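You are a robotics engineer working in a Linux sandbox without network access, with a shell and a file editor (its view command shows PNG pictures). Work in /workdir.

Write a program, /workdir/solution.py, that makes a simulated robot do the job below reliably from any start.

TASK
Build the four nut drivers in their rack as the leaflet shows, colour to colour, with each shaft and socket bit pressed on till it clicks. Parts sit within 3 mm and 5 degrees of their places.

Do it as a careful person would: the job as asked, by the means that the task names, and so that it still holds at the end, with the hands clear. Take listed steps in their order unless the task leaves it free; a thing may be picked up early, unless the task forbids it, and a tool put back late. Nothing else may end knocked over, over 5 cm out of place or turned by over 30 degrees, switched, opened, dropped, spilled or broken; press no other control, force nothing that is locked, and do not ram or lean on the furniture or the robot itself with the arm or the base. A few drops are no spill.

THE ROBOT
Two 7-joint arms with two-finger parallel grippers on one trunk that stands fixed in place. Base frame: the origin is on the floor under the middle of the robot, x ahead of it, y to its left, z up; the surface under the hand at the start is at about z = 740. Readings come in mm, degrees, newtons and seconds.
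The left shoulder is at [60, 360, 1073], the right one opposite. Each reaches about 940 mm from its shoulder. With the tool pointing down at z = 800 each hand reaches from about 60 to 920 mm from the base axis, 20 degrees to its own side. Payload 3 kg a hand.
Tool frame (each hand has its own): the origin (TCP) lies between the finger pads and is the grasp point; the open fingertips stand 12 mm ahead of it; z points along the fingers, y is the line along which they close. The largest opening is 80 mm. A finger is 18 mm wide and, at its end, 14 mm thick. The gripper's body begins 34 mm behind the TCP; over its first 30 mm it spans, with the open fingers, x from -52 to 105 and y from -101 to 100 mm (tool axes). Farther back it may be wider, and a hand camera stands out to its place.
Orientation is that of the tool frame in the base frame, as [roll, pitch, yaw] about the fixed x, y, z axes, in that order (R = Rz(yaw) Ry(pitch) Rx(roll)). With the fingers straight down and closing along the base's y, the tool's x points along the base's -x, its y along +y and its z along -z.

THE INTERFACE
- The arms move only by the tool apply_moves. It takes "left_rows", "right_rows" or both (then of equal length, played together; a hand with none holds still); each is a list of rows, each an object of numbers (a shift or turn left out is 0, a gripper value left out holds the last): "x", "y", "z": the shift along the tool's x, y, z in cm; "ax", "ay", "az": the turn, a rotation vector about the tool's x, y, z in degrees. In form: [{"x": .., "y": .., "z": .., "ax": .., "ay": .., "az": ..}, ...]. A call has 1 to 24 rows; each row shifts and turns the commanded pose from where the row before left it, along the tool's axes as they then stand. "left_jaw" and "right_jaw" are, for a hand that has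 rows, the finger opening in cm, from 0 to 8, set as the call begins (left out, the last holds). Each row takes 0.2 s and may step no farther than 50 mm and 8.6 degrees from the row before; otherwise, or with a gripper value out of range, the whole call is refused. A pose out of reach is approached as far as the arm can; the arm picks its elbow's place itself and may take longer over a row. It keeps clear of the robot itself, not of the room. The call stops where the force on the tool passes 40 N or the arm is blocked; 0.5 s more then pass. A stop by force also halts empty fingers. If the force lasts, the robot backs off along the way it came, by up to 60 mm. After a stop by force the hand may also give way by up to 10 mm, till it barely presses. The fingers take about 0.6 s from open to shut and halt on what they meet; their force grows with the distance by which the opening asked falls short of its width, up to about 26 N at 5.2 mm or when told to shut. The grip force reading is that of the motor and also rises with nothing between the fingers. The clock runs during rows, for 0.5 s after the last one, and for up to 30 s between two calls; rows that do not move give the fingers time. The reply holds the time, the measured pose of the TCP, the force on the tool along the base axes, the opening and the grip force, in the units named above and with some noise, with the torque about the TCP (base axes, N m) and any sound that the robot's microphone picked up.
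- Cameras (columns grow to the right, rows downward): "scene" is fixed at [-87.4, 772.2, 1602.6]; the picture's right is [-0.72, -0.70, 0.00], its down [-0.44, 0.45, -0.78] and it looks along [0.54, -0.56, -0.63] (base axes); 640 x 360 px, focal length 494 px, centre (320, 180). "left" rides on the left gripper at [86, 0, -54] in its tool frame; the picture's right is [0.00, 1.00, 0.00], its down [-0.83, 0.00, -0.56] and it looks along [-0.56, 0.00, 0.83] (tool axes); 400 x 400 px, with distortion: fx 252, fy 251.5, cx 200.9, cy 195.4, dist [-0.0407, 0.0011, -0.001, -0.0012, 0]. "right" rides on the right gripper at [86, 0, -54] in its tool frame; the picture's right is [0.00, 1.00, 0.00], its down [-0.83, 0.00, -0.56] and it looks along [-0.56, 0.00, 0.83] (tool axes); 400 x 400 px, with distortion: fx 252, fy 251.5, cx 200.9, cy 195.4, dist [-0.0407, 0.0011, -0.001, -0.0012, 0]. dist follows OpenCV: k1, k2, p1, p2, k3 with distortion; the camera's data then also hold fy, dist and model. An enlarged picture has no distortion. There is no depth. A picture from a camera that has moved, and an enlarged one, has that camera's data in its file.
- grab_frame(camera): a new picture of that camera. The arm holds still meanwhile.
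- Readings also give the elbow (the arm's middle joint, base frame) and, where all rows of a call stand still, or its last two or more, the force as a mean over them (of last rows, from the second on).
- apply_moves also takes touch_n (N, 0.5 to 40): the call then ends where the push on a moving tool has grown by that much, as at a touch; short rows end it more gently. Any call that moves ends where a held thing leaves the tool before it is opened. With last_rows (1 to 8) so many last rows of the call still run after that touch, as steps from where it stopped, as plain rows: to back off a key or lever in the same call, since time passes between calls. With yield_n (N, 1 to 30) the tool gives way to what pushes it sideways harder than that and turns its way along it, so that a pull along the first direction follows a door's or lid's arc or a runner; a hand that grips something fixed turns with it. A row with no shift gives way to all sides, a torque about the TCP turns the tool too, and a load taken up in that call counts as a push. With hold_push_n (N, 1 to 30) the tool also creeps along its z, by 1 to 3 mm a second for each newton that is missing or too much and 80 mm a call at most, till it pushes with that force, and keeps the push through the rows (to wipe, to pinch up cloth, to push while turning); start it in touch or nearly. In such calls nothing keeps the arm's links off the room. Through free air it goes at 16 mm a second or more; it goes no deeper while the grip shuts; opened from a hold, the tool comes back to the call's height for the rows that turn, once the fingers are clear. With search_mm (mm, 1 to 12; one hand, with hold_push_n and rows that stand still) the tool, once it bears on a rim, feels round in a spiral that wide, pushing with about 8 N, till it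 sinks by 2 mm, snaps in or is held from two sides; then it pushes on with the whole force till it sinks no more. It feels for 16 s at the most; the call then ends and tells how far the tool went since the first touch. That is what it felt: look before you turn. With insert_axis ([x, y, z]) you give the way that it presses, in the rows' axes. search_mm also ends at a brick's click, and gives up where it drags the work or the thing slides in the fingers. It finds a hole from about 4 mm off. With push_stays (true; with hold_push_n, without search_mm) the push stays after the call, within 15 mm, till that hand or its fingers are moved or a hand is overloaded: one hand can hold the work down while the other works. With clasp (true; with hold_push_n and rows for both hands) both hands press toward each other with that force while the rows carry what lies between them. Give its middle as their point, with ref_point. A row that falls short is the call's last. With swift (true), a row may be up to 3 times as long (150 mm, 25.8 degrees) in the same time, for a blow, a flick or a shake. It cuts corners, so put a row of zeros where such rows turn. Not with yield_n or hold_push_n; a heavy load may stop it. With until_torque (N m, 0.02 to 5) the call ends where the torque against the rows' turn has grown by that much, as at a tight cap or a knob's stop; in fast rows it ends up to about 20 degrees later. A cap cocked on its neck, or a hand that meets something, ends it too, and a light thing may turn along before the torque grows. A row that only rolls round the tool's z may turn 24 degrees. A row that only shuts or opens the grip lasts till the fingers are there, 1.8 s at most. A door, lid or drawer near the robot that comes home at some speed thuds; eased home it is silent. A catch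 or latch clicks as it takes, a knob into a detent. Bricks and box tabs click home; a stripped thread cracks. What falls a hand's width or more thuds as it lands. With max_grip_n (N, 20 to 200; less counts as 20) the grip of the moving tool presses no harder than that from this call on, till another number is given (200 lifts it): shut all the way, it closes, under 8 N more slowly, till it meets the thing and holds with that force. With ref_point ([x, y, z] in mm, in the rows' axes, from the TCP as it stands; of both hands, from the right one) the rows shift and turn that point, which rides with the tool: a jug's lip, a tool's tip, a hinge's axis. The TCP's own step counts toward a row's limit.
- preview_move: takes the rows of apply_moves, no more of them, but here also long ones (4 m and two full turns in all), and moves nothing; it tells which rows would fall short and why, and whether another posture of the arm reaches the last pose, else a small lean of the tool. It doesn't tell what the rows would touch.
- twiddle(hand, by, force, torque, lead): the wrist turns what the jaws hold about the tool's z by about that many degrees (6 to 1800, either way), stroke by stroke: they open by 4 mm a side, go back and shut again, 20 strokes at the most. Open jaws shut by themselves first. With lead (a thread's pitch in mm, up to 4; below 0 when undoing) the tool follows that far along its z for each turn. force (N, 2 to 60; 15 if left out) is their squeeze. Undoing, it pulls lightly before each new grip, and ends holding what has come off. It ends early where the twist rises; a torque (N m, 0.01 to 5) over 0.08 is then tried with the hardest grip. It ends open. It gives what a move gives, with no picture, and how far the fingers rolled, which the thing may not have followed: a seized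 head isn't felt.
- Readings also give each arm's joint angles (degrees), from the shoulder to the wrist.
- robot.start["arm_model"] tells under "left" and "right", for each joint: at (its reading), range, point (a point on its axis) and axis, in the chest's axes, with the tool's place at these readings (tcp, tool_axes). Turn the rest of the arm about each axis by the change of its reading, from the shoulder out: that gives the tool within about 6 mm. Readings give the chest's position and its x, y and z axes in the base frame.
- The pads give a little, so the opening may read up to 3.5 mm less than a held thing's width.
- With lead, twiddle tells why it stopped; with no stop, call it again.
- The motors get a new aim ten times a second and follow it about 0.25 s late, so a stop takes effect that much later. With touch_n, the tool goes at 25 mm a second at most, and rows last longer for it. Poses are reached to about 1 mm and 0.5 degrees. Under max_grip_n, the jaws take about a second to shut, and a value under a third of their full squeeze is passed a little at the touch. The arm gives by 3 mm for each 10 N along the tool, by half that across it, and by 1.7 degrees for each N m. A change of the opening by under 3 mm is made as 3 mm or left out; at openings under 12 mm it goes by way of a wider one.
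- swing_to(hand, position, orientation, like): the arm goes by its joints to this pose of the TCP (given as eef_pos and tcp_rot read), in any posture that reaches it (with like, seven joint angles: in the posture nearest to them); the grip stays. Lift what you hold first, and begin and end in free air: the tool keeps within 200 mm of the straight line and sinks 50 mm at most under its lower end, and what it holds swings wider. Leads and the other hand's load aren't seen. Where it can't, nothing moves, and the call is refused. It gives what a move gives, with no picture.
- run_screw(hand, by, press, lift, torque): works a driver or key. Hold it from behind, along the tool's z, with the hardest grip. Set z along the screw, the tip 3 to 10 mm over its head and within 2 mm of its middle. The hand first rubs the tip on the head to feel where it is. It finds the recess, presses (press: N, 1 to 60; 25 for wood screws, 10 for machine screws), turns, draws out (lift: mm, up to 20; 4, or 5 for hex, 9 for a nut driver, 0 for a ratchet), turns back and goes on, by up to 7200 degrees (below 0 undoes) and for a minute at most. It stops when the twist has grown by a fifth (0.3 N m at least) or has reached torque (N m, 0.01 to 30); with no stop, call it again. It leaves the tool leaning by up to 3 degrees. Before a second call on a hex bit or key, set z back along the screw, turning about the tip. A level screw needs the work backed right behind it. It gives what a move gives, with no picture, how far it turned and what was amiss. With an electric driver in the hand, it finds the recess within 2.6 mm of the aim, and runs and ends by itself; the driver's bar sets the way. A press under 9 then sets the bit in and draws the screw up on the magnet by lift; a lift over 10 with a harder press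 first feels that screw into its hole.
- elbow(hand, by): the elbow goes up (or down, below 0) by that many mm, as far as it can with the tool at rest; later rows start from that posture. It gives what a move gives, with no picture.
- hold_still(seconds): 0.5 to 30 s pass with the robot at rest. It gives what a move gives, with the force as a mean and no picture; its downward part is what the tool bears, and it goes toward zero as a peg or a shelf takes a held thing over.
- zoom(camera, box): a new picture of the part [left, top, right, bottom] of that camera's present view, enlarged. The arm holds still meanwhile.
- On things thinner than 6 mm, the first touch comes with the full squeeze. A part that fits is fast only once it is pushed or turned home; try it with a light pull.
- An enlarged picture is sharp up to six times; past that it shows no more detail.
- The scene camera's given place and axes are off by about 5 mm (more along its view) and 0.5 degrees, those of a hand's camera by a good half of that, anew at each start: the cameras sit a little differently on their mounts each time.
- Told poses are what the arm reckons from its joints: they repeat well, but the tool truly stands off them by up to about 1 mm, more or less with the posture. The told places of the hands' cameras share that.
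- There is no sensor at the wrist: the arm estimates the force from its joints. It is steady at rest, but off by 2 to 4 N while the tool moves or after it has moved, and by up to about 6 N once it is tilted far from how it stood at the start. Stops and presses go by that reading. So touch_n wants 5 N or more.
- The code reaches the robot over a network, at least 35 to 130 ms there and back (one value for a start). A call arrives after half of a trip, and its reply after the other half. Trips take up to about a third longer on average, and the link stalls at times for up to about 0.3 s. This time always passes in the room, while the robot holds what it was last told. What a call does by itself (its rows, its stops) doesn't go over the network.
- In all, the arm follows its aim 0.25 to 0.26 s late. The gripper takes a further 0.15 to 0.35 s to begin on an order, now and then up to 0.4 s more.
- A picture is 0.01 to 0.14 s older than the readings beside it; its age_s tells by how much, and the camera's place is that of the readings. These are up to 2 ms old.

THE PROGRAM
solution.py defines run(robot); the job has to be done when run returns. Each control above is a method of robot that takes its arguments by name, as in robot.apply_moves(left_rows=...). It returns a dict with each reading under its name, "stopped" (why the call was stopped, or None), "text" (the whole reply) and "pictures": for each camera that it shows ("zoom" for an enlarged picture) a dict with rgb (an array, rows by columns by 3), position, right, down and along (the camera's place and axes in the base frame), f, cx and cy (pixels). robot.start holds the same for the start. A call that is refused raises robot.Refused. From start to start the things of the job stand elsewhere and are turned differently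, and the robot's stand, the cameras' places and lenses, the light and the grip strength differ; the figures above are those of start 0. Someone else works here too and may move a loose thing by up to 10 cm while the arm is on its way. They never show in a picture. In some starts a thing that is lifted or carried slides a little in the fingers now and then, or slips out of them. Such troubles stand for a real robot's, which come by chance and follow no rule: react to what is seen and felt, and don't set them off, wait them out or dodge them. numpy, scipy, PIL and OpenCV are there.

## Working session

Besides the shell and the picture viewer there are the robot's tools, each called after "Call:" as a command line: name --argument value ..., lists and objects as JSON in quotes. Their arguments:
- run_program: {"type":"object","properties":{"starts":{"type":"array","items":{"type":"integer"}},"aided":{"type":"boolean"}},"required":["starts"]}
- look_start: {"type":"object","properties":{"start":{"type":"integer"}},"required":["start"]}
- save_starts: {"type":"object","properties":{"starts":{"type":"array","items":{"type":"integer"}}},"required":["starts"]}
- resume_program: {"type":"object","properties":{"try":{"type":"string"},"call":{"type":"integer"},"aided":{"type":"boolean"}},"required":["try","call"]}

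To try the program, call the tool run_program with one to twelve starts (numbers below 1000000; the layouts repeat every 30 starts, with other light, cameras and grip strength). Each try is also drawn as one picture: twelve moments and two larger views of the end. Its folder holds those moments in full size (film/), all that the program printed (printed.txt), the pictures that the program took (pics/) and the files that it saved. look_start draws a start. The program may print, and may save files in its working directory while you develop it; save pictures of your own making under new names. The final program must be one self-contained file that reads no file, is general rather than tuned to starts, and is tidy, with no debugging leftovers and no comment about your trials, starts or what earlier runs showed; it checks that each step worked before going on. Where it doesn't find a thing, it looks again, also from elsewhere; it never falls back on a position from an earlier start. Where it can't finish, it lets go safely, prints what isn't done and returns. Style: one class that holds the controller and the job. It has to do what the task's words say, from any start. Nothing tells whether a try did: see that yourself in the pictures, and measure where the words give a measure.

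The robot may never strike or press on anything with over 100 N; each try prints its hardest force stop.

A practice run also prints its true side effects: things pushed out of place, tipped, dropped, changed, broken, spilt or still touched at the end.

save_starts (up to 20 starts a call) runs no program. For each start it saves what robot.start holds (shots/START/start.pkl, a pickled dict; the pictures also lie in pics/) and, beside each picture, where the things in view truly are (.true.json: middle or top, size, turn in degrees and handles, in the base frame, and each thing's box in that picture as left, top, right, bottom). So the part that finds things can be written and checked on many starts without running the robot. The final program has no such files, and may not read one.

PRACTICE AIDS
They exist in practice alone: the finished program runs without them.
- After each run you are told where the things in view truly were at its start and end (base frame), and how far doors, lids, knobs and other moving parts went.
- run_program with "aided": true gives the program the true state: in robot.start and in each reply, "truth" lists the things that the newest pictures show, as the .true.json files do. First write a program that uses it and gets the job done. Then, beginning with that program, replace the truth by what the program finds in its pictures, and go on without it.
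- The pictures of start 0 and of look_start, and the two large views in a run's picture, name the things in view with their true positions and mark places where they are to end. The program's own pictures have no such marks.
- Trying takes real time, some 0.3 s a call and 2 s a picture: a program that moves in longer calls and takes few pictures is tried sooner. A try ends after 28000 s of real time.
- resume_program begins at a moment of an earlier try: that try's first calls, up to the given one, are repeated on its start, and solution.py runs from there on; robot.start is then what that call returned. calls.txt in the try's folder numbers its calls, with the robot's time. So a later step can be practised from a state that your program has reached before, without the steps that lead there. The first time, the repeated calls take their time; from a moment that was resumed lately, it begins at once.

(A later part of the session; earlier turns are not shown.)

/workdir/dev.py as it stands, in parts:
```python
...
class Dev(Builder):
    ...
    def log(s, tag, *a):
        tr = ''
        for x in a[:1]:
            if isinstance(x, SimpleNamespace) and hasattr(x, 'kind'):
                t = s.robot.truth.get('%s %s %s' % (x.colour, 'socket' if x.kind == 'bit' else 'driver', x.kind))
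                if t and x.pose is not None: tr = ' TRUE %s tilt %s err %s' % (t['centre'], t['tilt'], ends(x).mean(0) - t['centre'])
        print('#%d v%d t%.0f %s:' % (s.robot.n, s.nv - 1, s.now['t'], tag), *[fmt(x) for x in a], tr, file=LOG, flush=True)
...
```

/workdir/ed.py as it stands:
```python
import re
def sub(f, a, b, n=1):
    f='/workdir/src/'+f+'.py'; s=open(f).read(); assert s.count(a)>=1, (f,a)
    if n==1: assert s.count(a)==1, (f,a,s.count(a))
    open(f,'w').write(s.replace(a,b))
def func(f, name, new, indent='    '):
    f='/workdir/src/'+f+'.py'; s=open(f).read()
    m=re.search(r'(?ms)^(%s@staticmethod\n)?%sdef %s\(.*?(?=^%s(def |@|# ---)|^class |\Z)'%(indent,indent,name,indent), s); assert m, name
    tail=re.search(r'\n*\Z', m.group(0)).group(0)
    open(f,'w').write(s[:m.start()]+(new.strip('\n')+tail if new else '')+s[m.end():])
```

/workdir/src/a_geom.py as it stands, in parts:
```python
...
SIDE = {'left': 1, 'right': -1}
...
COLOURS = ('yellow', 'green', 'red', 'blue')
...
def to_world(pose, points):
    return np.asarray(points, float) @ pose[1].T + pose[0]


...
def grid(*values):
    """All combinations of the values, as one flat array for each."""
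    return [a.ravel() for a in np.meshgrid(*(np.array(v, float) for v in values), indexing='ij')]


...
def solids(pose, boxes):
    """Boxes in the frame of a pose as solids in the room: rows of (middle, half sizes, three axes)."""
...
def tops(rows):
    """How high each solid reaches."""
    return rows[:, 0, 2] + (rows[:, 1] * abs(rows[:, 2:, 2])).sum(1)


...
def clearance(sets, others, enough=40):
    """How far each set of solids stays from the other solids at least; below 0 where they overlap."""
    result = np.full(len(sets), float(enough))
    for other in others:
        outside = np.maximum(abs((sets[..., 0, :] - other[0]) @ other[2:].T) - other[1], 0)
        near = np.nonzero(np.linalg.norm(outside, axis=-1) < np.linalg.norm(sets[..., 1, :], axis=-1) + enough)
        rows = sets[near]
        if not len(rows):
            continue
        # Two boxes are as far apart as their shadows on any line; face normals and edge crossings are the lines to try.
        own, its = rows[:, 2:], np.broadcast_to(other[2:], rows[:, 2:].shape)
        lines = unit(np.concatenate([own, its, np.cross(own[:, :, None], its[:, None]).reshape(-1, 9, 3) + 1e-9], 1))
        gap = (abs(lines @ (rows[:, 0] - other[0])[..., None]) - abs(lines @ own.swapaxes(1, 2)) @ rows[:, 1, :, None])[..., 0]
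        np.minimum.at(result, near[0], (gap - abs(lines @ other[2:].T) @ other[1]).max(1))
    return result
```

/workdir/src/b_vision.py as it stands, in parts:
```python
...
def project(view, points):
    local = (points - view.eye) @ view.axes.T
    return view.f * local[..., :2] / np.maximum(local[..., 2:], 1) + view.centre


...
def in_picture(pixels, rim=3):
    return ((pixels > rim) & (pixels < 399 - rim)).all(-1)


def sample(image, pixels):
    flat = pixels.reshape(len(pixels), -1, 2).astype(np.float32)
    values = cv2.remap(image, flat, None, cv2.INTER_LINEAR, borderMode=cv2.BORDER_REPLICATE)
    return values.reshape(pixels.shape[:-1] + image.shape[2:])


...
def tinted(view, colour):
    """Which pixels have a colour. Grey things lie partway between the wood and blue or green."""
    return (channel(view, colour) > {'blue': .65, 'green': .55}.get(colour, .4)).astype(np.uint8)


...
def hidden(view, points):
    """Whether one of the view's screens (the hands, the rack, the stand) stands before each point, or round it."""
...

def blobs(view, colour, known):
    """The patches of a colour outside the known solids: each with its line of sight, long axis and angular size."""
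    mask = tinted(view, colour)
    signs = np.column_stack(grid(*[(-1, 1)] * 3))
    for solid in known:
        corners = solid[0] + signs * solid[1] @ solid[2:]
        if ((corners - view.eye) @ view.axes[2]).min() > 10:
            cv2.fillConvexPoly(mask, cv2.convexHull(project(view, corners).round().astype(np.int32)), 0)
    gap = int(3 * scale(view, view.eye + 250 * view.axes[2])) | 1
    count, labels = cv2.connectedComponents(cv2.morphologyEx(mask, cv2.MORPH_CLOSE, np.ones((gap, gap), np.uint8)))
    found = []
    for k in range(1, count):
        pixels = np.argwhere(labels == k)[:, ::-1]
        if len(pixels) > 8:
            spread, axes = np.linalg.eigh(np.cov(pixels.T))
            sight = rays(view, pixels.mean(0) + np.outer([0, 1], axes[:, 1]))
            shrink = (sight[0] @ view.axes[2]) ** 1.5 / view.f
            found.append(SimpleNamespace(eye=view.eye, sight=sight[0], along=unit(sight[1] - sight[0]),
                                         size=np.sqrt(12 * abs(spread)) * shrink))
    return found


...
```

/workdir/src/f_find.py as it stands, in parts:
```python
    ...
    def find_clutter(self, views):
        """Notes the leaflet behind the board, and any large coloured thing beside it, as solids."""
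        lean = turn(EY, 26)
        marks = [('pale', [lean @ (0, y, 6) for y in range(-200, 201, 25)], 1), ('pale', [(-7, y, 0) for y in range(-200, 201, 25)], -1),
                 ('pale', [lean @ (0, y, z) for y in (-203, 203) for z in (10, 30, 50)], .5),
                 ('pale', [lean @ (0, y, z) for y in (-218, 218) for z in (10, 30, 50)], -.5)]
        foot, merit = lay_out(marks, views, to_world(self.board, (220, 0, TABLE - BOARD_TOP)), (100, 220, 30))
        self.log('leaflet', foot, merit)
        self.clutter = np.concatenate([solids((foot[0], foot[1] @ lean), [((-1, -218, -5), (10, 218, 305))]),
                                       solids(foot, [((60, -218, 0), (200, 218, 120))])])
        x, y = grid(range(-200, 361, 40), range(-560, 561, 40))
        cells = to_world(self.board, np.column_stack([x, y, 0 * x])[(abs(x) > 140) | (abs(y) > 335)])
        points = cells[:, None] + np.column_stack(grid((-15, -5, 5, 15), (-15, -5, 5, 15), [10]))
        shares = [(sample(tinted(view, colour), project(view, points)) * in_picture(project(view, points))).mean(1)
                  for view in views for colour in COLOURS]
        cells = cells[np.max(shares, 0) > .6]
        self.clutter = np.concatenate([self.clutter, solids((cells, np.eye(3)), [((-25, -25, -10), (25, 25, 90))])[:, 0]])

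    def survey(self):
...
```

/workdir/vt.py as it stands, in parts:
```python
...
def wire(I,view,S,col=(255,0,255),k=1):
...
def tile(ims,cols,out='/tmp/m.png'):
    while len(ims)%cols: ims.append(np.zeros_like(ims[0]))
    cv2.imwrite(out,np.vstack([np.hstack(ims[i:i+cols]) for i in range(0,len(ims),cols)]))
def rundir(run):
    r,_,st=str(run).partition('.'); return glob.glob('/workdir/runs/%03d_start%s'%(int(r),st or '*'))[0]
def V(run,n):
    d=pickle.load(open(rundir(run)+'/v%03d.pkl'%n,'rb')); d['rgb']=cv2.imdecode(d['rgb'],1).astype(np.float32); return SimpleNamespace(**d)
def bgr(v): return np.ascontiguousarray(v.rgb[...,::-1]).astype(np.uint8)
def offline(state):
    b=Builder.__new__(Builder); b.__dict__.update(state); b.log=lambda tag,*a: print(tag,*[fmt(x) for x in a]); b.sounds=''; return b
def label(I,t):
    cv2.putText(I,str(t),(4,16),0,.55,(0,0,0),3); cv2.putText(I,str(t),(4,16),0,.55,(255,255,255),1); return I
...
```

View /tmp/m.png

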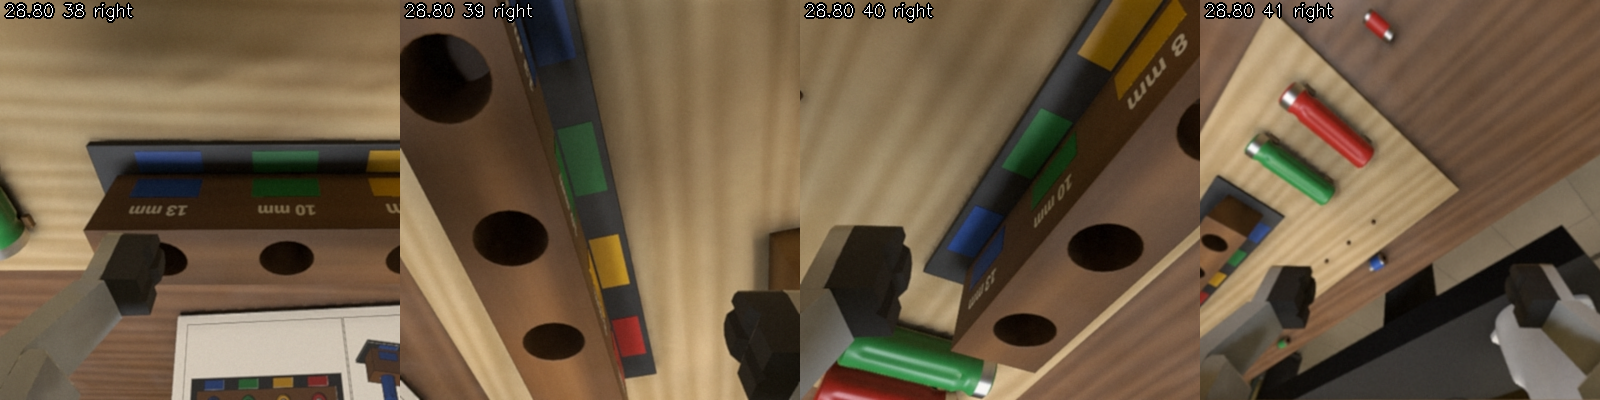

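```bash
cd /workdir && cp -r src old/src_028 && cat > /tmp/e.py <<'E'
from ed import *
sub('f_find', """        x, y = grid(range(-200, 361, 40), range(-560, 561, 40))
        cells = to_world(self.board, np.column_stack([x, y, 0 * x])[(abs(x) > 140) | (abs(y) > 335)])
        points = cells[:, None] + np.column_stack(grid((-15, -5, 5, 15), (-15, -5, 5, 15), [10]))
        shares = [(sample(tinted(view, colour), project(view, points)) * in_picture(project(view, points))).mean(1)
                  for view in views for colour in COLOURS]
        cells = cells[np.max(shares, 0) > .6]
        self.clutter = np.concatenate([self.clutter, solids((cells, np.eye(3)), [((-25, -25, -10), (25, 25, 90))])[:, 0]])
""", """        x, y, z = grid(range(-200, 421, 20), range(-640, 641, 20), (-4, 20, 45))
        cells = to_world(self.board, np.column_stack([x, y, z]))
        for colour, side in itertools.product(COLOURS, SIDE.values()):
            full = (side * y > 335) & covered(cells, views, colour)
            for row, level in set(zip(y[full], z[full])):
                xs = x[full & (y == row) & (z == level)]
                box = (xs.min() - 14, row - 14, -9), (xs.max() + 14, row + 14, level + 22)
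                self.clutter = np.concatenate([self.clutter, solids(self.board, [box])])
""")
sub('b_vision', "def blobs(view, colour, known):", '''def covered(points, views, colour):
    """Whether a colour fills the surroundings of each point in every view that shows it, and in one at least."""
    shares = []
    for view in views:
        pixels = project(view, points[:, None] + np.column_stack(grid((-13, -4, 4, 13), (-13, -4, 4, 13), [0])))
        shown = in_picture(pixels).all(1) & ~hidden(view, points)
        shares.append(np.where(shown, sample(tinted(view, colour), pixels).mean(1), np.nan))
    return (np.fmin.reduce(shares) > .35) & (np.fmax.reduce(shares) > .6)


def blobs(view, colour, known):''')
sub('a_geom', """    for other in others:
        outside =""", """    if not len(sets):
        return result
    middles, reach = sets[..., 0, :].reshape(-1, 3), np.linalg.norm(sets[..., 1, :], axis=-1)
    away = np.linalg.norm(others[:, 0] - np.clip(others[:, 0], middles.min(0), middles.max(0)), axis=1)
    for other in others[away < np.linalg.norm(others[:, 1], axis=1) + reach.max() + enough]:
        outside =""")
sub('a_geom', "np.linalg.norm(outside, axis=-1) < np.linalg.norm(sets[..., 1, :], axis=-1) + enough)", "np.linalg.norm(outside, axis=-1) < reach + enough)")
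E
PYTHONPATH=. python /tmp/e.py; grep -n "clearance(" src/*.py | grep -v "def " | cut -c1-170 | head -40; cat > /tmp/a.py <<'E'
from vt import *
ims=[]
for r,show in (('28.78',25),('28.78',1),('28.80',1),('28.63',1),('28.74',1),('28.76',1),('27.31',1),('28.77',1)):
    L=open(rundir(r)+'/log.txt').read().split('\n')
    last=int([l for l in L if ' leaflet:' in l][-1].split()[1][1:])
    vs=[V(r,n) for n in range(last+1)]; vs=[v for v in vs if v.f<300]
    b=offline(V(r,last+1).world); b.log=lambda *a:0
    t=time.time(); b.find_clutter(vs); print(r,[v.n for v in vs],len(b.clutter),time.time()-t, tops(b.clutter[2:]).max(initial=0))
    v=V(r,show); I=bgr(v).copy(); wire(I,v,b.clutter[2:]); ims.append(label(I,'%s %d'%(r,show)))
tile(ims,4)
E
python /tmp/a.py
```

```text
src/e_room.py:45:            fine = (margin > 4) & (clearance(forearms(self.chain[hand], q), room, 10) > 3)
src/e_room.py:53:        return np.minimum(clearance(self.hand_solids(hand, (p, R)), room), clearance(forearms(chain, q), room) + 8)
src/e_room.py:117:        gaps = clearance(self.hand_solids(hand, poses, 80), room)
src/e_room.py:118:        in_sight = clearance(rods(eye, target - 25 * sight, 1), np.concatenate([self.things(), self.arm_solids(OTHER[hand])]), 12)
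src/g_job.py:46:            deep[deep] = clearance(solids(backed(some(poses, deep), back[deep, None]), closing[deep]), room[low], 2) < 1.35
src/g_job.py:52:            gaps[gaps > 2] = np.minimum(gaps[gaps > 2], factor * clearance(sets[gaps > 2], room[others], 12))
src/g_job.py:146:        gaps = np.minimum(clearance(self.hand_solids(hand, poses, 50), self.things(), 20),
src/g_job.py:147:                          clearance(solids(again, gripper_boxes(40)), self.things([part], True), 20))
src/g_job.py:178:        gaps = np.where(clearance(solids(shifted(touch, 5 * along), gripper_boxes(0)[:2]), core) < -1, 12., 0)
src/g_job.py:179:        before = min(0, clearance(solids(body, bounds(part.shape))[None], walls)[0])
src/g_job.py:181:            gaps[clearance(solids(shifted(body, share * push), bounds(part.shape)), walls) < before - 1.5] = 0
src/g_job.py:183:            gaps[gaps > 1.5] = np.minimum(gaps[gaps > 1.5], clearance(solids(some(poses, gaps > 1.5), gripper_boxes(0)), room, 12))
src/g_job.py:184:        free = clearance(solids(shifted(body, push), bounds(part.shape)), walls, 35)
src/g_job.py:228:            gaps = np.minimum(clearance(self.hand_solids(giver, poses), room),
src/g_job.py:229:                              clearance(solids(takes, gripper_boxes(opening)), room))
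src/g_job.py:303:        gaps = clearance(solids(poses, gripper_boxes(thickness(part) + 12)), self.things(stack), 12)
src/g_job.py:455:            if clearance(self.hand_solids(hand, self.pose(hand))[None], self.room(hand))[0] < 12:
28.78 [0, 1, 6, 12, 14] 30 1.4440736770629883 816.0
28.78 [0, 1, 6, 12, 14] 30 1.2597596645355225 816.0
28.80 [0, 1, 6, 12, 14] 25 1.3112106323242188 816.0
28.63 [0, 1, 6, 12, 14] 28 1.3227531909942627 816.0
28.74 [0, 1, 6, 12, 14] 28 1.2930033206939697 816.0
28.76 [0, 1, 6, 12, 14] 32 1.2794303894042969 816.0
27.31 [0, 1, 6, 12, 14] 30 1.211045265197754 816.0
28.77 [0, 1, 6, 12, 14] 29 1.2370405197143555 816.0
```

View /tmp/m.png

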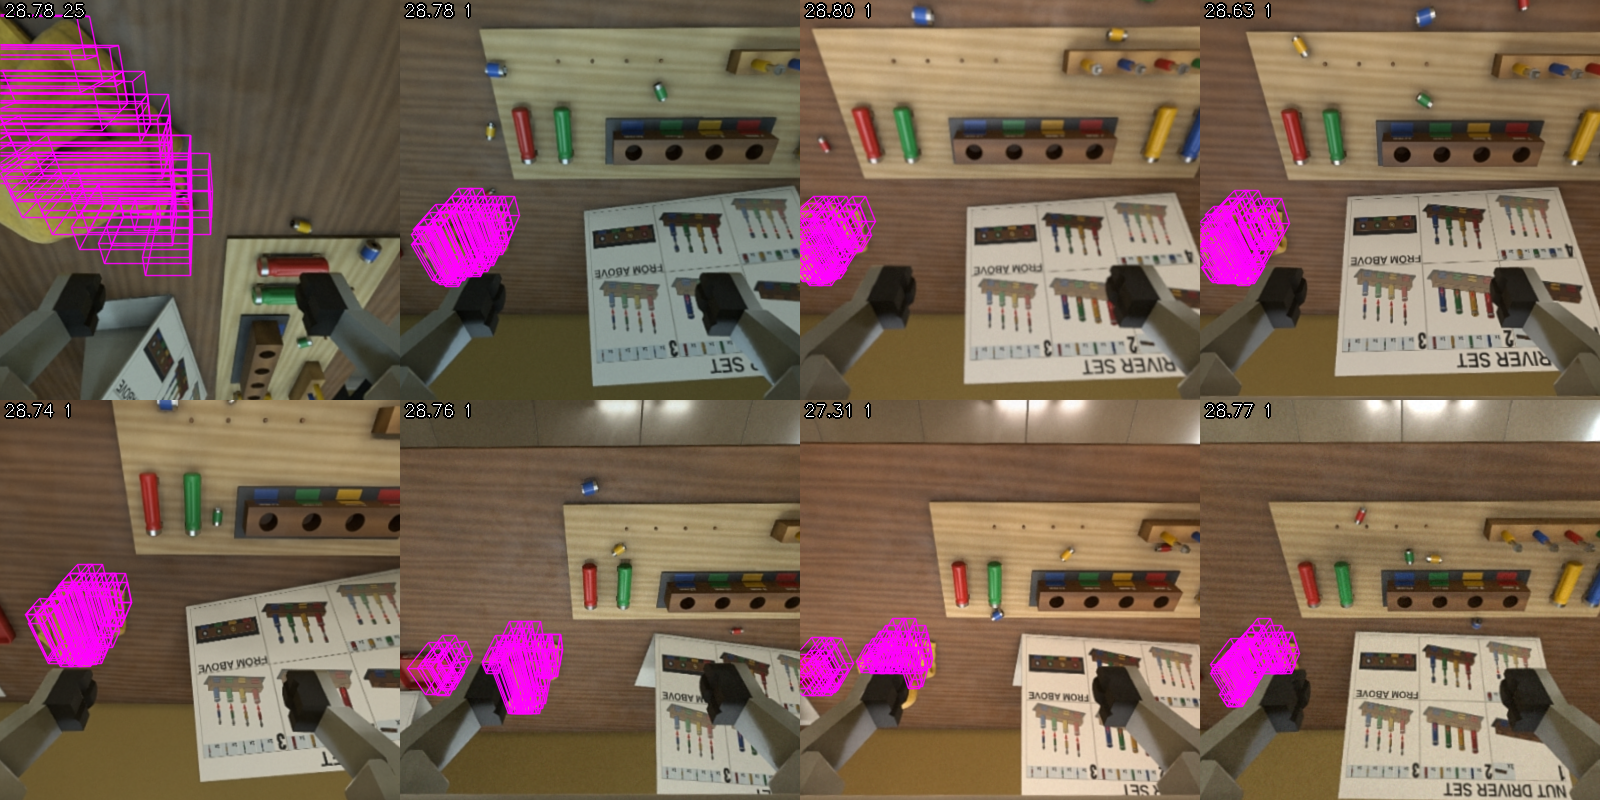

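```bash
cd /workdir; wc -l src/*; cat mk.sh; cat src/g_job.py
```

```text
  205 src/a_geom.py
  378 src/b_vision.py
   56 src/c_arm.py
  206 src/d_base.py
  134 src/e_room.py
  266 src/f_find.py
  529 src/g_job.py
 1774 total
#!/bin/bash
# dev build: setbacks go to log.txt only
cat src/*.py dev.py $1 | grep -v "print(f'Setback" > solution.py
python -c "import ast;ast.parse(open('solution.py').read())"

    # ------------------------------------------------------------ taking a part and laying it down

    @staticmethod
    def grasps(part, direct, step):
        """Ways to grip a resting part, as arrays: the tool's pose, its merit, how far it may stay back from there,
        the height gripped, the width there, and the width that the fingers have to straddle.

        A direct grip leads on to the part's place: it is at the top, or leaves the top free for the other hand."""
        size, axis, thick = SIZES[part.kind], part.pose[1][:, 2], thickness(part)
        if abs(axis[2]) > .7:
            heading, pitch, offset = grid(range(0, 360, 15), *([[0], [0]] if direct else [range(-36, 37, step), (0, -5, 5)]))
            R = frame(-np.sign(axis[2]) * axis, EY) @ turn(EZ, heading) @ turn(EY, pitch)
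            height = size.top_grip if axis[2] > 0 else size.length - size.top_grip - 3
            merit, slack, width, span = -abs(pitch) / 8, 0, thick, thick
        else:
            down, heights = unit(axis * axis[2] - EZ), size.side_grips if direct else size.any_grips
            skews = [skew for skew in range(0, 360, 15) if abs(skew % 180 - 90) > 50 or part.kind == 'bit']
            roll, pitch, skew, height = grid(range(-20, 21, 10), (0, -10, -20) if direct else range(-36, 37, step),
                                             [0] if direct else skews, heights)
            R = frame(down, np.cross(axis, down)) @ turn(EX, roll) @ turn(EZ, skew) @ turn(EY, pitch)
            cosine, sine = abs(turn(EZ, skew)[:, 0, :2].T)
            merit = -(abs(roll) + abs(pitch)) / 8 - 12 * sine * cosine - sine - 10 * (abs(sine - .75) < .15) - 8 * abs(height - heights[0]) / size.length
            slack = 8.9 + 5 * abs(np.tan(np.radians(pitch))) * (not direct)
            # A bit may also be gripped from end to end, and then a little beside its axis.
            endwise = sine > .9
            offset = (height - heights[0]) / 2 * endwise
            height, width = np.where(endwise, heights[0], height), np.where(endwise, size.length, thick)
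            span = np.minimum(size.length * sine + thick * cosine, (thick + 18 * sine) / (cosine + 1e-6))
        merit, slack, height, width, span = np.broadcast_arrays(merit - abs(offset) / 3, slack, height, width, span)
        return (to_world(part.pose, np.outer(height, EZ)) + offset[:, None] * R[..., 0], R), merit, slack, height, width, span

    def plan(self, part, direct, finished=False, step=12):
        """The best grasp of a resting part that a hand can make without touching anything else, or None."""
        room = np.concatenate([self.ground(), self.things([part], finished)])
        low = tops(room) < middle(part)[2]
        poses, *values = self.grasps(part, direct, step)
        which, gap = grid(range(len(values[0])), (6, 4, 2.5))
        poses, (worth, slack, height, width, span) = some(poses, which.astype(int)), (value[which.astype(int)] for value in values)
        opening = span + 2 * gap
        tips = np.concatenate([gripper_boxes(opening)[:, :2], gripper_boxes(width)[:, :2]], 2)
        closing = np.stack([tips.min(2), tips.max(2)], 2)
        # The fingertips go as far past the part's axis as what lies under them allows.
        back, deep = np.minimum(2., slack), np.ones(len(slack), bool)
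        while deep.any():
            deep[deep] = clearance(solids(backed(some(poses, deep), back[deep, None]), closing[deep]), room[low], 2) < 1.35
            back += .5 * deep
            deep &= back <= slack
        poses, gaps = backed(poses, back[:, None]), np.where(back <= slack, 12., 0)
        swept = solids(poses, gripper_boxes(opening) - [HOVER * EZ, 0 * EZ])
        for sets, others, factor in ((solids(poses, closing), ~low, 4), (swept[:, :2], ~low, 1), (swept[:, 2:], slice(None), 1)):
            gaps[gaps > 2] = np.minimum(gaps[gaps > 2], factor * clearance(sets[gaps > 2], room[others], 12))
        worth = worth - (6 - gap) ** 2 / 3 + 5 * np.log(np.maximum(gaps, 1) / 12) - back / 3 - angle(poses[1][..., 2], -EZ) / 12
        best, upright = None, part.pose[1][2, 2] > .7
        for hand in SIDE:
            merit = np.where(gaps > 2, worth - np.linalg.norm(poses[0] - self.chain[hand].points[0], axis=1) / 150, -np.inf)
            if direct:
                merit += self.docking(hand if upright else OTHER[hand], part)[1]
            for by in (0, HOVER):
                merit = self.ease(hand, backed(poses, by), merit, np.concatenate([room, self.parked(OTHER[hand])]), 200)
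            k = merit.argmax()
            if merit[k] > (best.merit if best else -np.inf):
                best = SimpleNamespace(merit=merit[k], hand=hand, grip=compose(inverse(some(poses, k)), part.pose),
                                       opening=opening[k], height=height[k], width=width[k])
        return best if best or direct or finished or step < 12 else self.plan(part, direct, step=4)

    def pick(self, part, direct):
        """Grips a part and lifts it; returns the hand."""
        for _ in range(3):
            plan = self.plan(part, direct)
            if not plan:
                raise Setback('no hand gets at it')
            hand, before = plan.hand, middle(part)
            self.log('plan', part, hand, direct, plan.merit, compose(part.pose, inverse(plan.grip)), plan.opening, plan.height, plan.grip[0])
            self.park(OTHER[hand])
            self.travel(hand, backed(compose(part.pose, inverse(plan.grip)), HOVER))
            self.jaws(hand, plan.opening)
            self.confirm(part, hand)
            if np.linalg.norm(middle(part) - before) < 4:
                break
        grasp = compose(part.pose, inverse(plan.grip))
        self.settle(hand, backed(grasp, 20 + SIZES[part.kind].length - plan.height if part.pose[1][2, 2] > .7 else 24))
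        self.reach_for(hand, grasp)
        self.grip(hand, part, plan.height, plan.width)
        self.held[hand].direct = direct
        self.draw_back(hand, HOVER)
        return hand

    def confirm(self, part, hand):
        """Makes sure that a part still rests where it is thought to."""
        axis, play = part.pose[1][:, 2], .6 * SIZES[part.kind].length
        view, before = self.close_up(hand, ends(part), 15 + play / 2), part.pose
        if abs(axis[2]) < .1 or self.on_seat(part):
            slide(part, view, 12 if self.on_seat(part) else play, self.standing(), axis)
        if not self.refit(part, view, 12):
            part.pose, part.state = before, 'unseen'
            raise Setback('it is not where it was')

    def reach_for(self, hand, grasp):
        """The last stretch to a grasp, ending at any touch."""
        for _ in range(2):
            if not self.drive(hand, grasp, step=3, touch_n=8) or np.linalg.norm(self.pose(hand)[0] - grasp[0]) < 1.5:
                return
            self.say(hand, 'touched')
            self.draw_back(hand, 6)
        self.mistrust(grasp[0])
        raise Setback('the fingers met something')

    def mistrust(self, point):
        """Has the parts that lie round a point looked for afresh."""
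        for part in self.standing():
            if abs(part.pose[1][2, 2]) < .5 and np.linalg.norm(middle(part) - point) < 110:
                part.state = 'unseen'

    def grip(self, hand, part, height, width):
        """Shuts the fingers on a part, which they centre and square up."""
        self.jaws(hand, 0)
        self.say(hand, 'grip')
        if not width - 4 < self.width(hand) < width + 1.5:
            self.jaws(hand, width + 10)
            if part.state == 'loose':
                part.state = 'unseen'
            raise Setback('the fingers missed it')
        pose = self.pose(hand)
        axis = unit(part.pose[1][:, 2] @ pose[1] * (EY if width > thickness(part) else EX + EZ))
        base = to_local(pose, to_world(part.pose, height * EZ)) * (1, 0, 1) - height * axis
        self.held[hand], part.state = SimpleNamespace(part=part, grip=(base, frame(axis, EY + EZ)), direct=True), 'held'

    def release(self, hand):
        """Lets go of what a hand holds, and draws the hand back."""
        self.held[hand] = None
        self.jaws(hand, self.width(hand) + 10)
        self.draw_back(hand, HOVER)

    def put_down(self, hand):
        """Lays a held part on a free spot of the board, from where it can be taken directly even when all else is built."""
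        hold = self.held[hand]
        part, size, axis = hold.part, SIZES[hold.part.kind], hold.grip[1][:, 2]
        x, y, heading = grid(range(-100, -19, 16), range(-290, 291, 20), (0, 30, -30, 90, -90))
        spots, spin = to_world(self.board, np.column_stack([x, y, 0 * x])), self.board[1] @ turn(EZ, heading)
        standing = abs(axis[2]) > .7
        R = spin @ (DOWN @ frame(np.sign(axis[2]) * axis, EY).T if standing else frame(EX, -EZ) @ frame(axis, EZ).T)
        rise = (size.length if standing else thickness(part)) / 2
        poses = spots + rise * EZ - R @ to_world(hold.grip, size.length / 2 * EZ), R
        again = spots + (2 * rise if standing else 15) * EZ - spin[..., 0] * (size.length / 2 - size.side_grips[0]) * (not standing), spin @ DOWN
        gaps = np.minimum(clearance(self.hand_solids(hand, poses, 50), self.things(), 20),
                          clearance(solids(again, gripper_boxes(40)), self.things([part], True), 20))
        merit = np.where(gaps > 4, gaps / 2 - abs(heading) / 30 - np.hypot(x + 50, y) / 60, -np.inf)
        self.park(OTHER[hand])
        room = np.concatenate([self.ground(), self.things()])
        fetch = np.max([self.ease(h, again, merit, room, 200) + self.docking(h if standing and axis[2] < 0 else OTHER[h], part)[1]
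                        for h in SIDE], 0)
        merit = self.ease(hand, poses, np.maximum(fetch, merit - 100), self.room(hand), 200)
        pose = shifted(self.travel(hand, *best_of(shifted(poses, 30 * EZ), merit)), -30 * EZ)
        self.check_grip(hand)
        pose = shifted(pose, EZ * (BOARD_TOP + rise - to_world(compose(pose, hold.grip), size.length / 2 * EZ)[2]))
        self.log('put down', pose, merit.max())
        if self.drive(hand, shifted(pose, 5 * EZ), step=4, touch_n=10):
            self.mistrust(pose[0])
        self.drive(hand, shifted(pose, -2 * EZ), step=1, touch_n=6)
        self.say(hand, 'down')
        part.pose, part.state = compose((np.array([*self.pose(hand)[0][:2], pose[0][2]]), pose[1]), hold.grip), 'loose'
        self.release(hand)
        self.confirm(part, hand)

    def plan_shove(self, part):
        """The best way to push a lying part by one end into the open: the hand, its pose at that end, and two directions,
        along the part and on from there. None if there is none."""
        room, length = np.concatenate([self.ground(), self.things([part])]), SIZES[part.kind].length
        end, aside, veer, stroke, yaw, pitch = grid((-1, 1), (0, -6, 6, -9, 9), (0, -12, 12, -25, 25), (40, 85, 130), (0, 180), range(-36, 37, 6))
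        centre, along = ends(part).mean(0), np.outer(end, unit(part.pose[1][:, 2] * (1, 1, 0)))
        floor, push = self.floor(centre), (turn(EZ, veer) @ along[..., None])[..., 0] * stroke[:, None]
        R, rise = frame(-EZ, along) @ turn(EZ, yaw) @ turn(EY, pitch), floor - centre[2] + 2.2 + 9 * abs(np.sin(np.radians(pitch)))
        touch = backed((centre - along * (length / 2 + 14) + aside[:, None] * np.cross(EZ, along) + np.outer(rise, EZ), R), 12)
        start, walls = shifted(touch, -12 * along), room[tops(room) > floor + 2]
        body = part.pose[0], frame(part.pose[1][:, 2], EZ)
        core = rods(*ends(part), .7 * part.shape[1, 1])
        gaps = np.where(clearance(solids(shifted(touch, 5 * along), gripper_boxes(0)[:2]), core) < -1, 12., 0)
        before = min(0, clearance(solids(body, bounds(part.shape))[None], walls)[0])
        for share in np.linspace(0, 1, 7):
            gaps[clearance(solids(shifted(body, share * push), bounds(part.shape)), walls) < before - 1.5] = 0
        for poses in [backed(start, by) for by in (HOVER, 20, 0)] + [shifted(touch, share * push) for share in np.linspace(0, 1, 7)]:
            gaps[gaps > 1.5] = np.minimum(gaps[gaps > 1.5], clearance(solids(some(poses, gaps > 1.5), gripper_boxes(0)), room, 12))
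        free = clearance(solids(shifted(body, push), bounds(part.shape)), walls, 35)
        merit = free - stroke / 15 - (abs(pitch) + abs(veer) + abs(aside)) / 6
        merit[(gaps <= 1.5) | (to_local(self.board, centre + push)[:, 0] < -165)] = -np.inf
        options = []
        for hand in SIDE:
            worth = merit
            for poses in (backed(start, HOVER), shifted(touch, push)):
                worth = self.ease(hand, poses, worth, np.concatenate([room, self.parked(OTHER[hand])]), 200)
            options.append((worth.max(), hand, worth.argmax()))
        worth, hand, k = max(options)
        return (hand, some(touch, k), along[k], push[k]) if np.isfinite(worth) else None

    def shove(self, part):
        """Pushes a part that cannot be gripped into the open, with shut fingers."""
        plan, before = abs(part.pose[1][2, 2]) < .5 and self.plan_shove(part), middle(part)
        if not plan:
            raise Setback('no hand gets at it')
        hand, touch, along, push = plan
        self.log('shove', part, plan)
        self.park(OTHER[hand])
        self.travel(hand, backed(shifted(touch, -12 * along), HOVER))
        self.confirm(part, hand)
        if np.linalg.norm(middle(part) - before) < 6:
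            touch = shifted(touch, middle(part) - before)
            self.jaws(hand, 0)
            self.settle(hand, backed(shifted(touch, -12 * along), 30))
            self.reach_for(hand, shifted(touch, -12 * along))
            part.pose, part.state = shifted(part.pose, push), 'unseen'
            self.drive(hand, touch, shifted(touch, push), step=4, touch_n=10)
            self.say(hand, 'shoved')
            self.move(hand, shifted(self.aim[hand], -5 * unit(push)))
            self.draw_back(hand, HOVER)

    # ------------------------------------------------------------ from hand to hand

    def meeting(self, giver, opening):
        """The best poses for a hand to hold out its part to the other one: low, near, and well back from the table's edge."""
        part, grip = self.held[giver].part, self.held[giver].grip
        x, y, z, heading, pitch = grid(range(-130, 71, 50), range(-360, 361, 60), (135, 160, 190, 230, 270, 310), (90, 70, 50), (88, 75, 60))
        poses = to_world(self.board, np.column_stack([x, y, z])), turn(EZ, -SIDE[giver] * heading) @ turn(EY, -pitch) @ DOWN
        detour = sum(np.linalg.norm((poses[0] - end)[:, :2], axis=1) for end in (self.pose(giver)[0], self.seat(part)))
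< truncated lines 238-251 >
...corners[3, 2] + corners[[0, 3], 0].min() - corners[:, 0].min()) / 25
        self.log('meeting', best_of(poses, result)[:1], result.max())
        return best_of(poses, result)

    def check_grip(self, hand):
        """Looks how far a held part has slid along its own axis; returns the view."""
        pose, hold = self.pose(hand), self.held[hand]
        part = hold.part
        part.pose = compose(pose, hold.grip)
        view, axis, merits = self.close_up(hand, ends(part), 22), part.pose[1][:, 2], {}
        for by in (-6, 0, 6) if part.kind == 'bit' else range(-24, 13, 6):
            guess = model(part.kind, part.colour, shifted(part.pose, by * axis), (pose[1], (1.5, .4, 1.5), (.3, 1, .3)))
            slide(guess, view, 3, self.standing(), axis)
            fit([guess], [view], self.standing())
            merits[quality(guess) + .08 * (by == 0)] = (middle(guess) - middle(part)) @ axis if by else 0
        self.log('slid', part, merits[max(merits)], max(merits))
        part.pose = shifted(part.pose, merits[max(merits)] * axis)
        hold.grip = compose(inverse(pose), part.pose)
        return view

    def look_at_offer(self, giver):
        """Places a held part by both cameras, as the other hand has to reckon with it."""
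        pose, hold = self.pose(giver), self.held[giver]
        part = hold.part
        views = [self.check_grip(giver), self.close_up(OTHER[giver], ends(part), 18)]
        told = views[1].eye
        align(views[1], part, 6, self.standing())
        part.doubt = pose[1], (2, .6, 2), (.5, 4, .5)
        fit([part], views, self.standing())
        self.log('offered', part, compose(inverse(pose), part.pose)[0] - hold.grip[0], compose(inverse(pose), part.pose)[1][:, 2], views[1].fitted_eye - told)
        if quality(part) < .25:
            raise Setback('it does not show between the fingers')
        hold.grip = compose(inverse(pose), part.pose)
        part.pose = shifted(part.pose, told - views[1].fitted_eye)

    def hand_over(self, giver):
        """Passes a part to the other hand, which takes it by its top; returns that hand."""
        taker, hold = OTHER[giver], self.held[giver]
        part, size = hold.part, SIZES[hold.part.kind]
        opening = thickness(part) + 13
        self.park(taker)
        self.travel(giver, *self.meeting(giver, opening))
        pose = self.pose(giver)
        part.pose = compose(pose, hold.grip)

        def grasp(side):
            axis = part.pose[1][:, 2]
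            return to_world(part.pose, size.top_grip * EZ), frame(-axis, side * np.cross(axis, pose[1][:, 1]))

        side = max((1, -1), key=lambda side: postures(self.chain[taker], some(grasp(side), None))[1][0])
        self.jaws(taker, opening)
        self.travel(taker, backed(grasp(side), HOVER + size.length - size.top_grip))
        self.look_at_offer(giver)
        self.settle(taker, backed(grasp(side), 16 + size.length - size.top_grip))
        self.reach_for(taker, grasp(side))
        self.grip(taker, part, size.top_grip, thickness(part))
        self.release(giver)
        return taker

    # ------------------------------------------------------------ putting a part in

    def docking(self, hand, part):
        """The best way to turn a hand that puts a part in from above, and its merit."""
        heading, stack = np.arange(-180, 180, 15), [self.parts[kind, part.colour] for kind in KINDS]
        poses = np.tile(self.seat(part) + SIZES[part.kind].top_grip * EZ, (len(heading), 1)), turn(EZ, heading) @ DOWN
        gaps = clearance(solids(poses, gripper_boxes(thickness(part) + 12)), self.things(stack), 12)
        merit = np.where(gaps > 3, gaps / 2 - abs(heading + 45 * SIDE[hand]) / 15, -np.inf)
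        for height in (0, SIZES[part.kind].depth + 30):
            merit = self.ease(hand, shifted(poses, height * EZ), merit, self.ground())
        return poses[1][merit.argmax()], merit.max()

    def target(self, part):
        """What a part goes into, as a thing to fit, and the middle of its mouth in that thing's frame."""
        if part.kind == 'handle':
            mouth = np.array([0, HOLE_Y[part.colour], RACK_TOP])
            return model('rack', 'dark', self.rack, (np.eye(3), (2, 2, .2), (.05, .05, .05)), holes=[mouth[1]], pivot=mouth), mouth
        thing = model('handle' if part.kind == 'shaft' else 'driver', part.colour, self.parts['handle', part.colour].pose,
                      (np.eye(3), (2, 2, .5), (1.5, 1.5, .1)))
        return thing, thing.shape[-1, 0] * EZ

    def observe(self, hand, point):
        """Takes the other hand's camera to where it sees a point under this hand from the side; returns the hands that see it."""
        (p, R), observer = self.pose(hand), OTHER[hand]
        column = solids((p, np.eye(3)), [((-95, -95, 20), (95, 95, 200))])
        poses = self.vantage(observer, point, (18, 26, 35, 45), (260, 300, 350),
                             lambda sight: 12 * np.minimum(abs(sight @ R[:, 1]), .85) + 4 * SIDE[hand] * sight[:, 1],
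                             (36, 24, 10), np.concatenate([self.room(observer), column]))
        self.jaws(observer, 80)
        arrived = self.attempt(self.travel, observer, *poses)
        self.log('observer', self.pose(observer), 0 if arrived else np.inf)
        return [hand, observer] if arrived else [hand]

    def compare(self, part, hands):
        """Looks at a held part and what it goes into, and places both; returns where the part's base belongs."""
        target, mouth = self.target(part)
        below = {'handle': 0, 'shaft': 30, 'bit': 80}[part.kind]
        points = np.vstack([ends(part), to_world(target.pose, [mouth, mouth - below * EZ])])
        views = [self.close_up(hand, points, 20) for hand in hands]
        others = [other for other in self.standing() if other.colour != part.colour]
        slide(target, views[0], 7, others + [part], ways=LEVEL)
        slide(part, views[0], 7, others + [target])
        for view in views[1:]:
            align(view, target, 7, others + [part])
            slide(part, view, 7, others + [target])
        fit([part, target], views, others)
        self.log('compare', part, target, [v.fitted_eye - v.eye for v in views])
        if quality(target) < .35:
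            self.review()
            raise Setback('its place does not look as it should')
        if quality(part) < .3:
            self.held[hands[0]].direct = part.kind == 'shaft'
            raise Setback('it does not show between the fingers')
        return to_world(target.pose, mouth - SIZES[part.kind].depth * EZ)

    def insert(self, hand):
        """Puts an upright part in its place, lets go and checks that it sits."""
        hold = self.held[hand]
        part, depth = hold.part, SIZES[hold.part.kind].depth
        R, seat = self.docking(hand, part)[0], self.seat(part)

        def over(height):
            """The tool's pose that holds the part upright, so high over its seat."""
            axis = R @ hold.grip[1][:, 2]
            upright = turn(np.cross(axis, EZ), angle(axis, EZ)) @ R
            return seat + height * EZ - upright @ hold.grip[0], upright

        self.park(OTHER[hand])
        self.travel(hand, over(depth + 30))
        hands = self.observe(hand, seat + depth * EZ)
        for highest in (depth + .3, depth + 3, depth + 3):
            self.check_grip(hand)
            self.move(hand, over(depth + 10), step=8)
            pose = self.pose(hand)
            part.pose, part.doubt = compose(pose, hold.grip), (pose[1], (1.5, .4, 1.5), (.3, 1, .3))
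            seat = self.compare(part, hands)
            self.log('grip', compose(inverse(pose), part.pose)[0], hold.grip[0], compose(inverse(pose), part.pose)[1][:, 2], seat - self.seat(part))
            hold.grip = compose(inverse(pose), part.pose)
            self.settle(hand, over(depth + 2.5), .35)
            if self.press(hand, over, min(highest, 22)):
                break
            self.move(hand, shifted(self.aim[hand], EZ * (over(depth + 6)[0] - self.aim[hand][0])), step=5)
        else:
            hold.direct = part.kind == 'shaft'
            raise Setback('it does not go in')
        self.mark_seated(part)
        self.release(hand)
        if not self.sits(part, hands[::-1]):
            part.state = 'unseen'
            raise Setback('it does not sit')

    def press(self, hand, over, highest):
        """Lowers a part into its place and presses it home; tells whether it got there.

        A part that touches above the highest height stands on the rim, and is not pressed."""
        part = self.held[hand].part
        depth, self.sounds = SIZES[part.kind].depth, ''

        def height():
            return self.pose(hand)[0][2] - over(0)[0][2]

        if not self.drive(hand, over(depth - 4), step=1, touch_n=6):
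            self.drive(hand, over(-5), step=1 if part.kind == 'bit' else 2, touch_n=8)
        self.say(hand, 'touch %.1f' % height())
        if part.kind == 'handle':
            return height() < 3
        if 'snap' not in self.sounds and not -2.5 < height() < highest:
            return False
        if part.kind == 'bit':
            # The square hole takes the drive once in every quarter turn.
            limits, wrist = self.chain[hand].limits[6], self.joints(hand)[0, 6]
            spins = turn(EZ, np.sign(wrist - limits.mean()) * np.arange(4, 25, 4))
            for _ in range(5):
                if height() < 4:
                    break
                (p, R), base = self.aim[hand], to_world(self.aim[hand], self.held[hand].grip[0])
                self.drive(hand, *[(base + spin @ (p - base), spin @ R) for spin in spins], hold_push_n=13)
                self.say(hand, 'turn %.1f' % height())
        for force in (22, 30):
            if (2 if 'snap' in self.sounds else -3) < height() < depth * .6:
                self.drive(hand, pause=6, hold_push_n=force)
                self.say(hand, 'press %.1f' % height())
        part.clicked = 'snap' in self.sounds
        self.drive(hand, self.pose(hand))
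        self.say(hand, 'eased %.1f' % height())
        return part.clicked

    # ------------------------------------------------------------ the job

    def holder(self):
        return next((hand for hand in SIDE if self.held[hand]), None)

    def move_aside(self, part):
        self.empty_hands()
        if self.plan(part, False):
            self.put_down(self.pick(part, False))
        else:
            self.shove(part)

    def build(self, part):
        """Brings a part to its place from whatever state it is in."""
        if part.state == 'held' and not self.held[self.holder()].direct:
            self.empty_hands()
            part.state = 'unseen'
            self.search(part)
        elif part.state != 'held':
            self.empty_hands()
        if part.state == 'loose' and not self.plan(part, True):
            self.move_aside(part)
        if part.state == 'loose':
            self.pick(part, True)
        if part.state == 'held':
            hand = self.holder()
            self.insert(hand if self.held[hand].grip[1][2, 2] < -.8 else self.hand_over(hand))

    def back_off(self):
        """Draws the hands away from whatever they are near, empty ones first."""
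        for hand in sorted(SIDE, key=lambda hand: bool(self.held[hand])):
            if clearance(self.hand_solids(hand, self.pose(hand))[None], self.room(hand))[0] < 12:
                self.draw_back(hand, HOVER)

    def attempt(self, step, *arguments):
        """Runs a step; tells whether it worked. If not, says why and gets the hands clear."""
        try:
            step(*arguments)
            return True
        except Exception as why:
            self.log('SETBACK', step.__name__, why, '' if isinstance(why, Setback) else 'Error ' + traceback.format_exc())
            about = [f' with the {c} {k}' for (k, c), part in self.parts.items() if arguments and arguments[0] is part]
            print(f'Setback{"".join(about)}: {why}.')
        if step != self.back_off:
            self.attempt(self.back_off)
        return False

    def find_lost(self):
        for part in self.parts.values():
            if part.state == 'unseen' and part.searches < 3:
                self.attempt(self.search, part)

    def review(self):
        """Looks afresh where the rack stands, and whether all that was put in still sits."""
        self.find_rack()
        for part in self.inspect([part for part in self.parts.values() if part.state == 'seated']):
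            part.state = 'unseen'

    def empty_hands(self):
        if self.holder():
            self.put_down(self.holder())

    def free_bits(self):
        """Lays out afresh each bit that the finished drivers would shut in."""
        for _, colour in itertools.product(range(2), COLOURS):
            self.find_lost()
            bit = self.parts['bit', colour]
            if bit.state == 'loose' and not self.plan(bit, True, True):
                now, later = (self.plan(bit, False, finished) for finished in (False, True))
                if not later or now and now.merit > later.merit + 3:
                    self.attempt(self.move_aside, bit)

    def assemble(self):
        """Puts in all the handles, then all the shafts, then all the bits, as far as they are not in yet."""
        for level, kind in enumerate(KINDS):
            if kind != 'bit':
                self.free_bits()
            for _, colour, _ in itertools.product(range(2), COLOURS, range(4)):
                self.find_lost()
                part, below = self.parts[kind, colour], [self.parts[lower, colour] for lower in KINDS[:level]]
                if part.state in ('loose', 'held') and all(lower.state == 'seated' for lower in below):
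                    self.attempt(self.build, part)
        self.attempt(self.empty_hands)

    def let_go(self, hand):
        """The last way to empty a hand: straight down till the part or the fingers rest on something, then open."""
        part, (p, R) = self.held[hand].part, self.aim[hand]
        self.drive(hand, (p * (1, 1, 0) + TABLE * EZ, R), step=5, touch_n=8)
        part.pose, part.state = compose(self.pose(hand), self.held[hand].grip), 'unseen'
        self.release(hand)

    def work(self):
        """Does the whole job, ends with empty hands well clear of it, and says what is not done."""
        if any(self.attempt(self.survey) for _ in range(3)):
            for _ in range(3):
                self.assemble()
                self.attempt(self.review)
                if all(part.state == 'seated' for part in self.parts.values()):
                    break
        for hand in SIDE:
            if self.held[hand]:
                self.attempt(self.let_go, hand)
        for hand in SIDE:
            self.attempt(self.park, hand)
        missing = [f'the {colour} {kind}' for (kind, colour), part in self.parts.items() if part.state != 'seated']
        print(f'Not in place: {", ".join(missing)}.' if missing else 'All four nut drivers are built in their rack.')
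```

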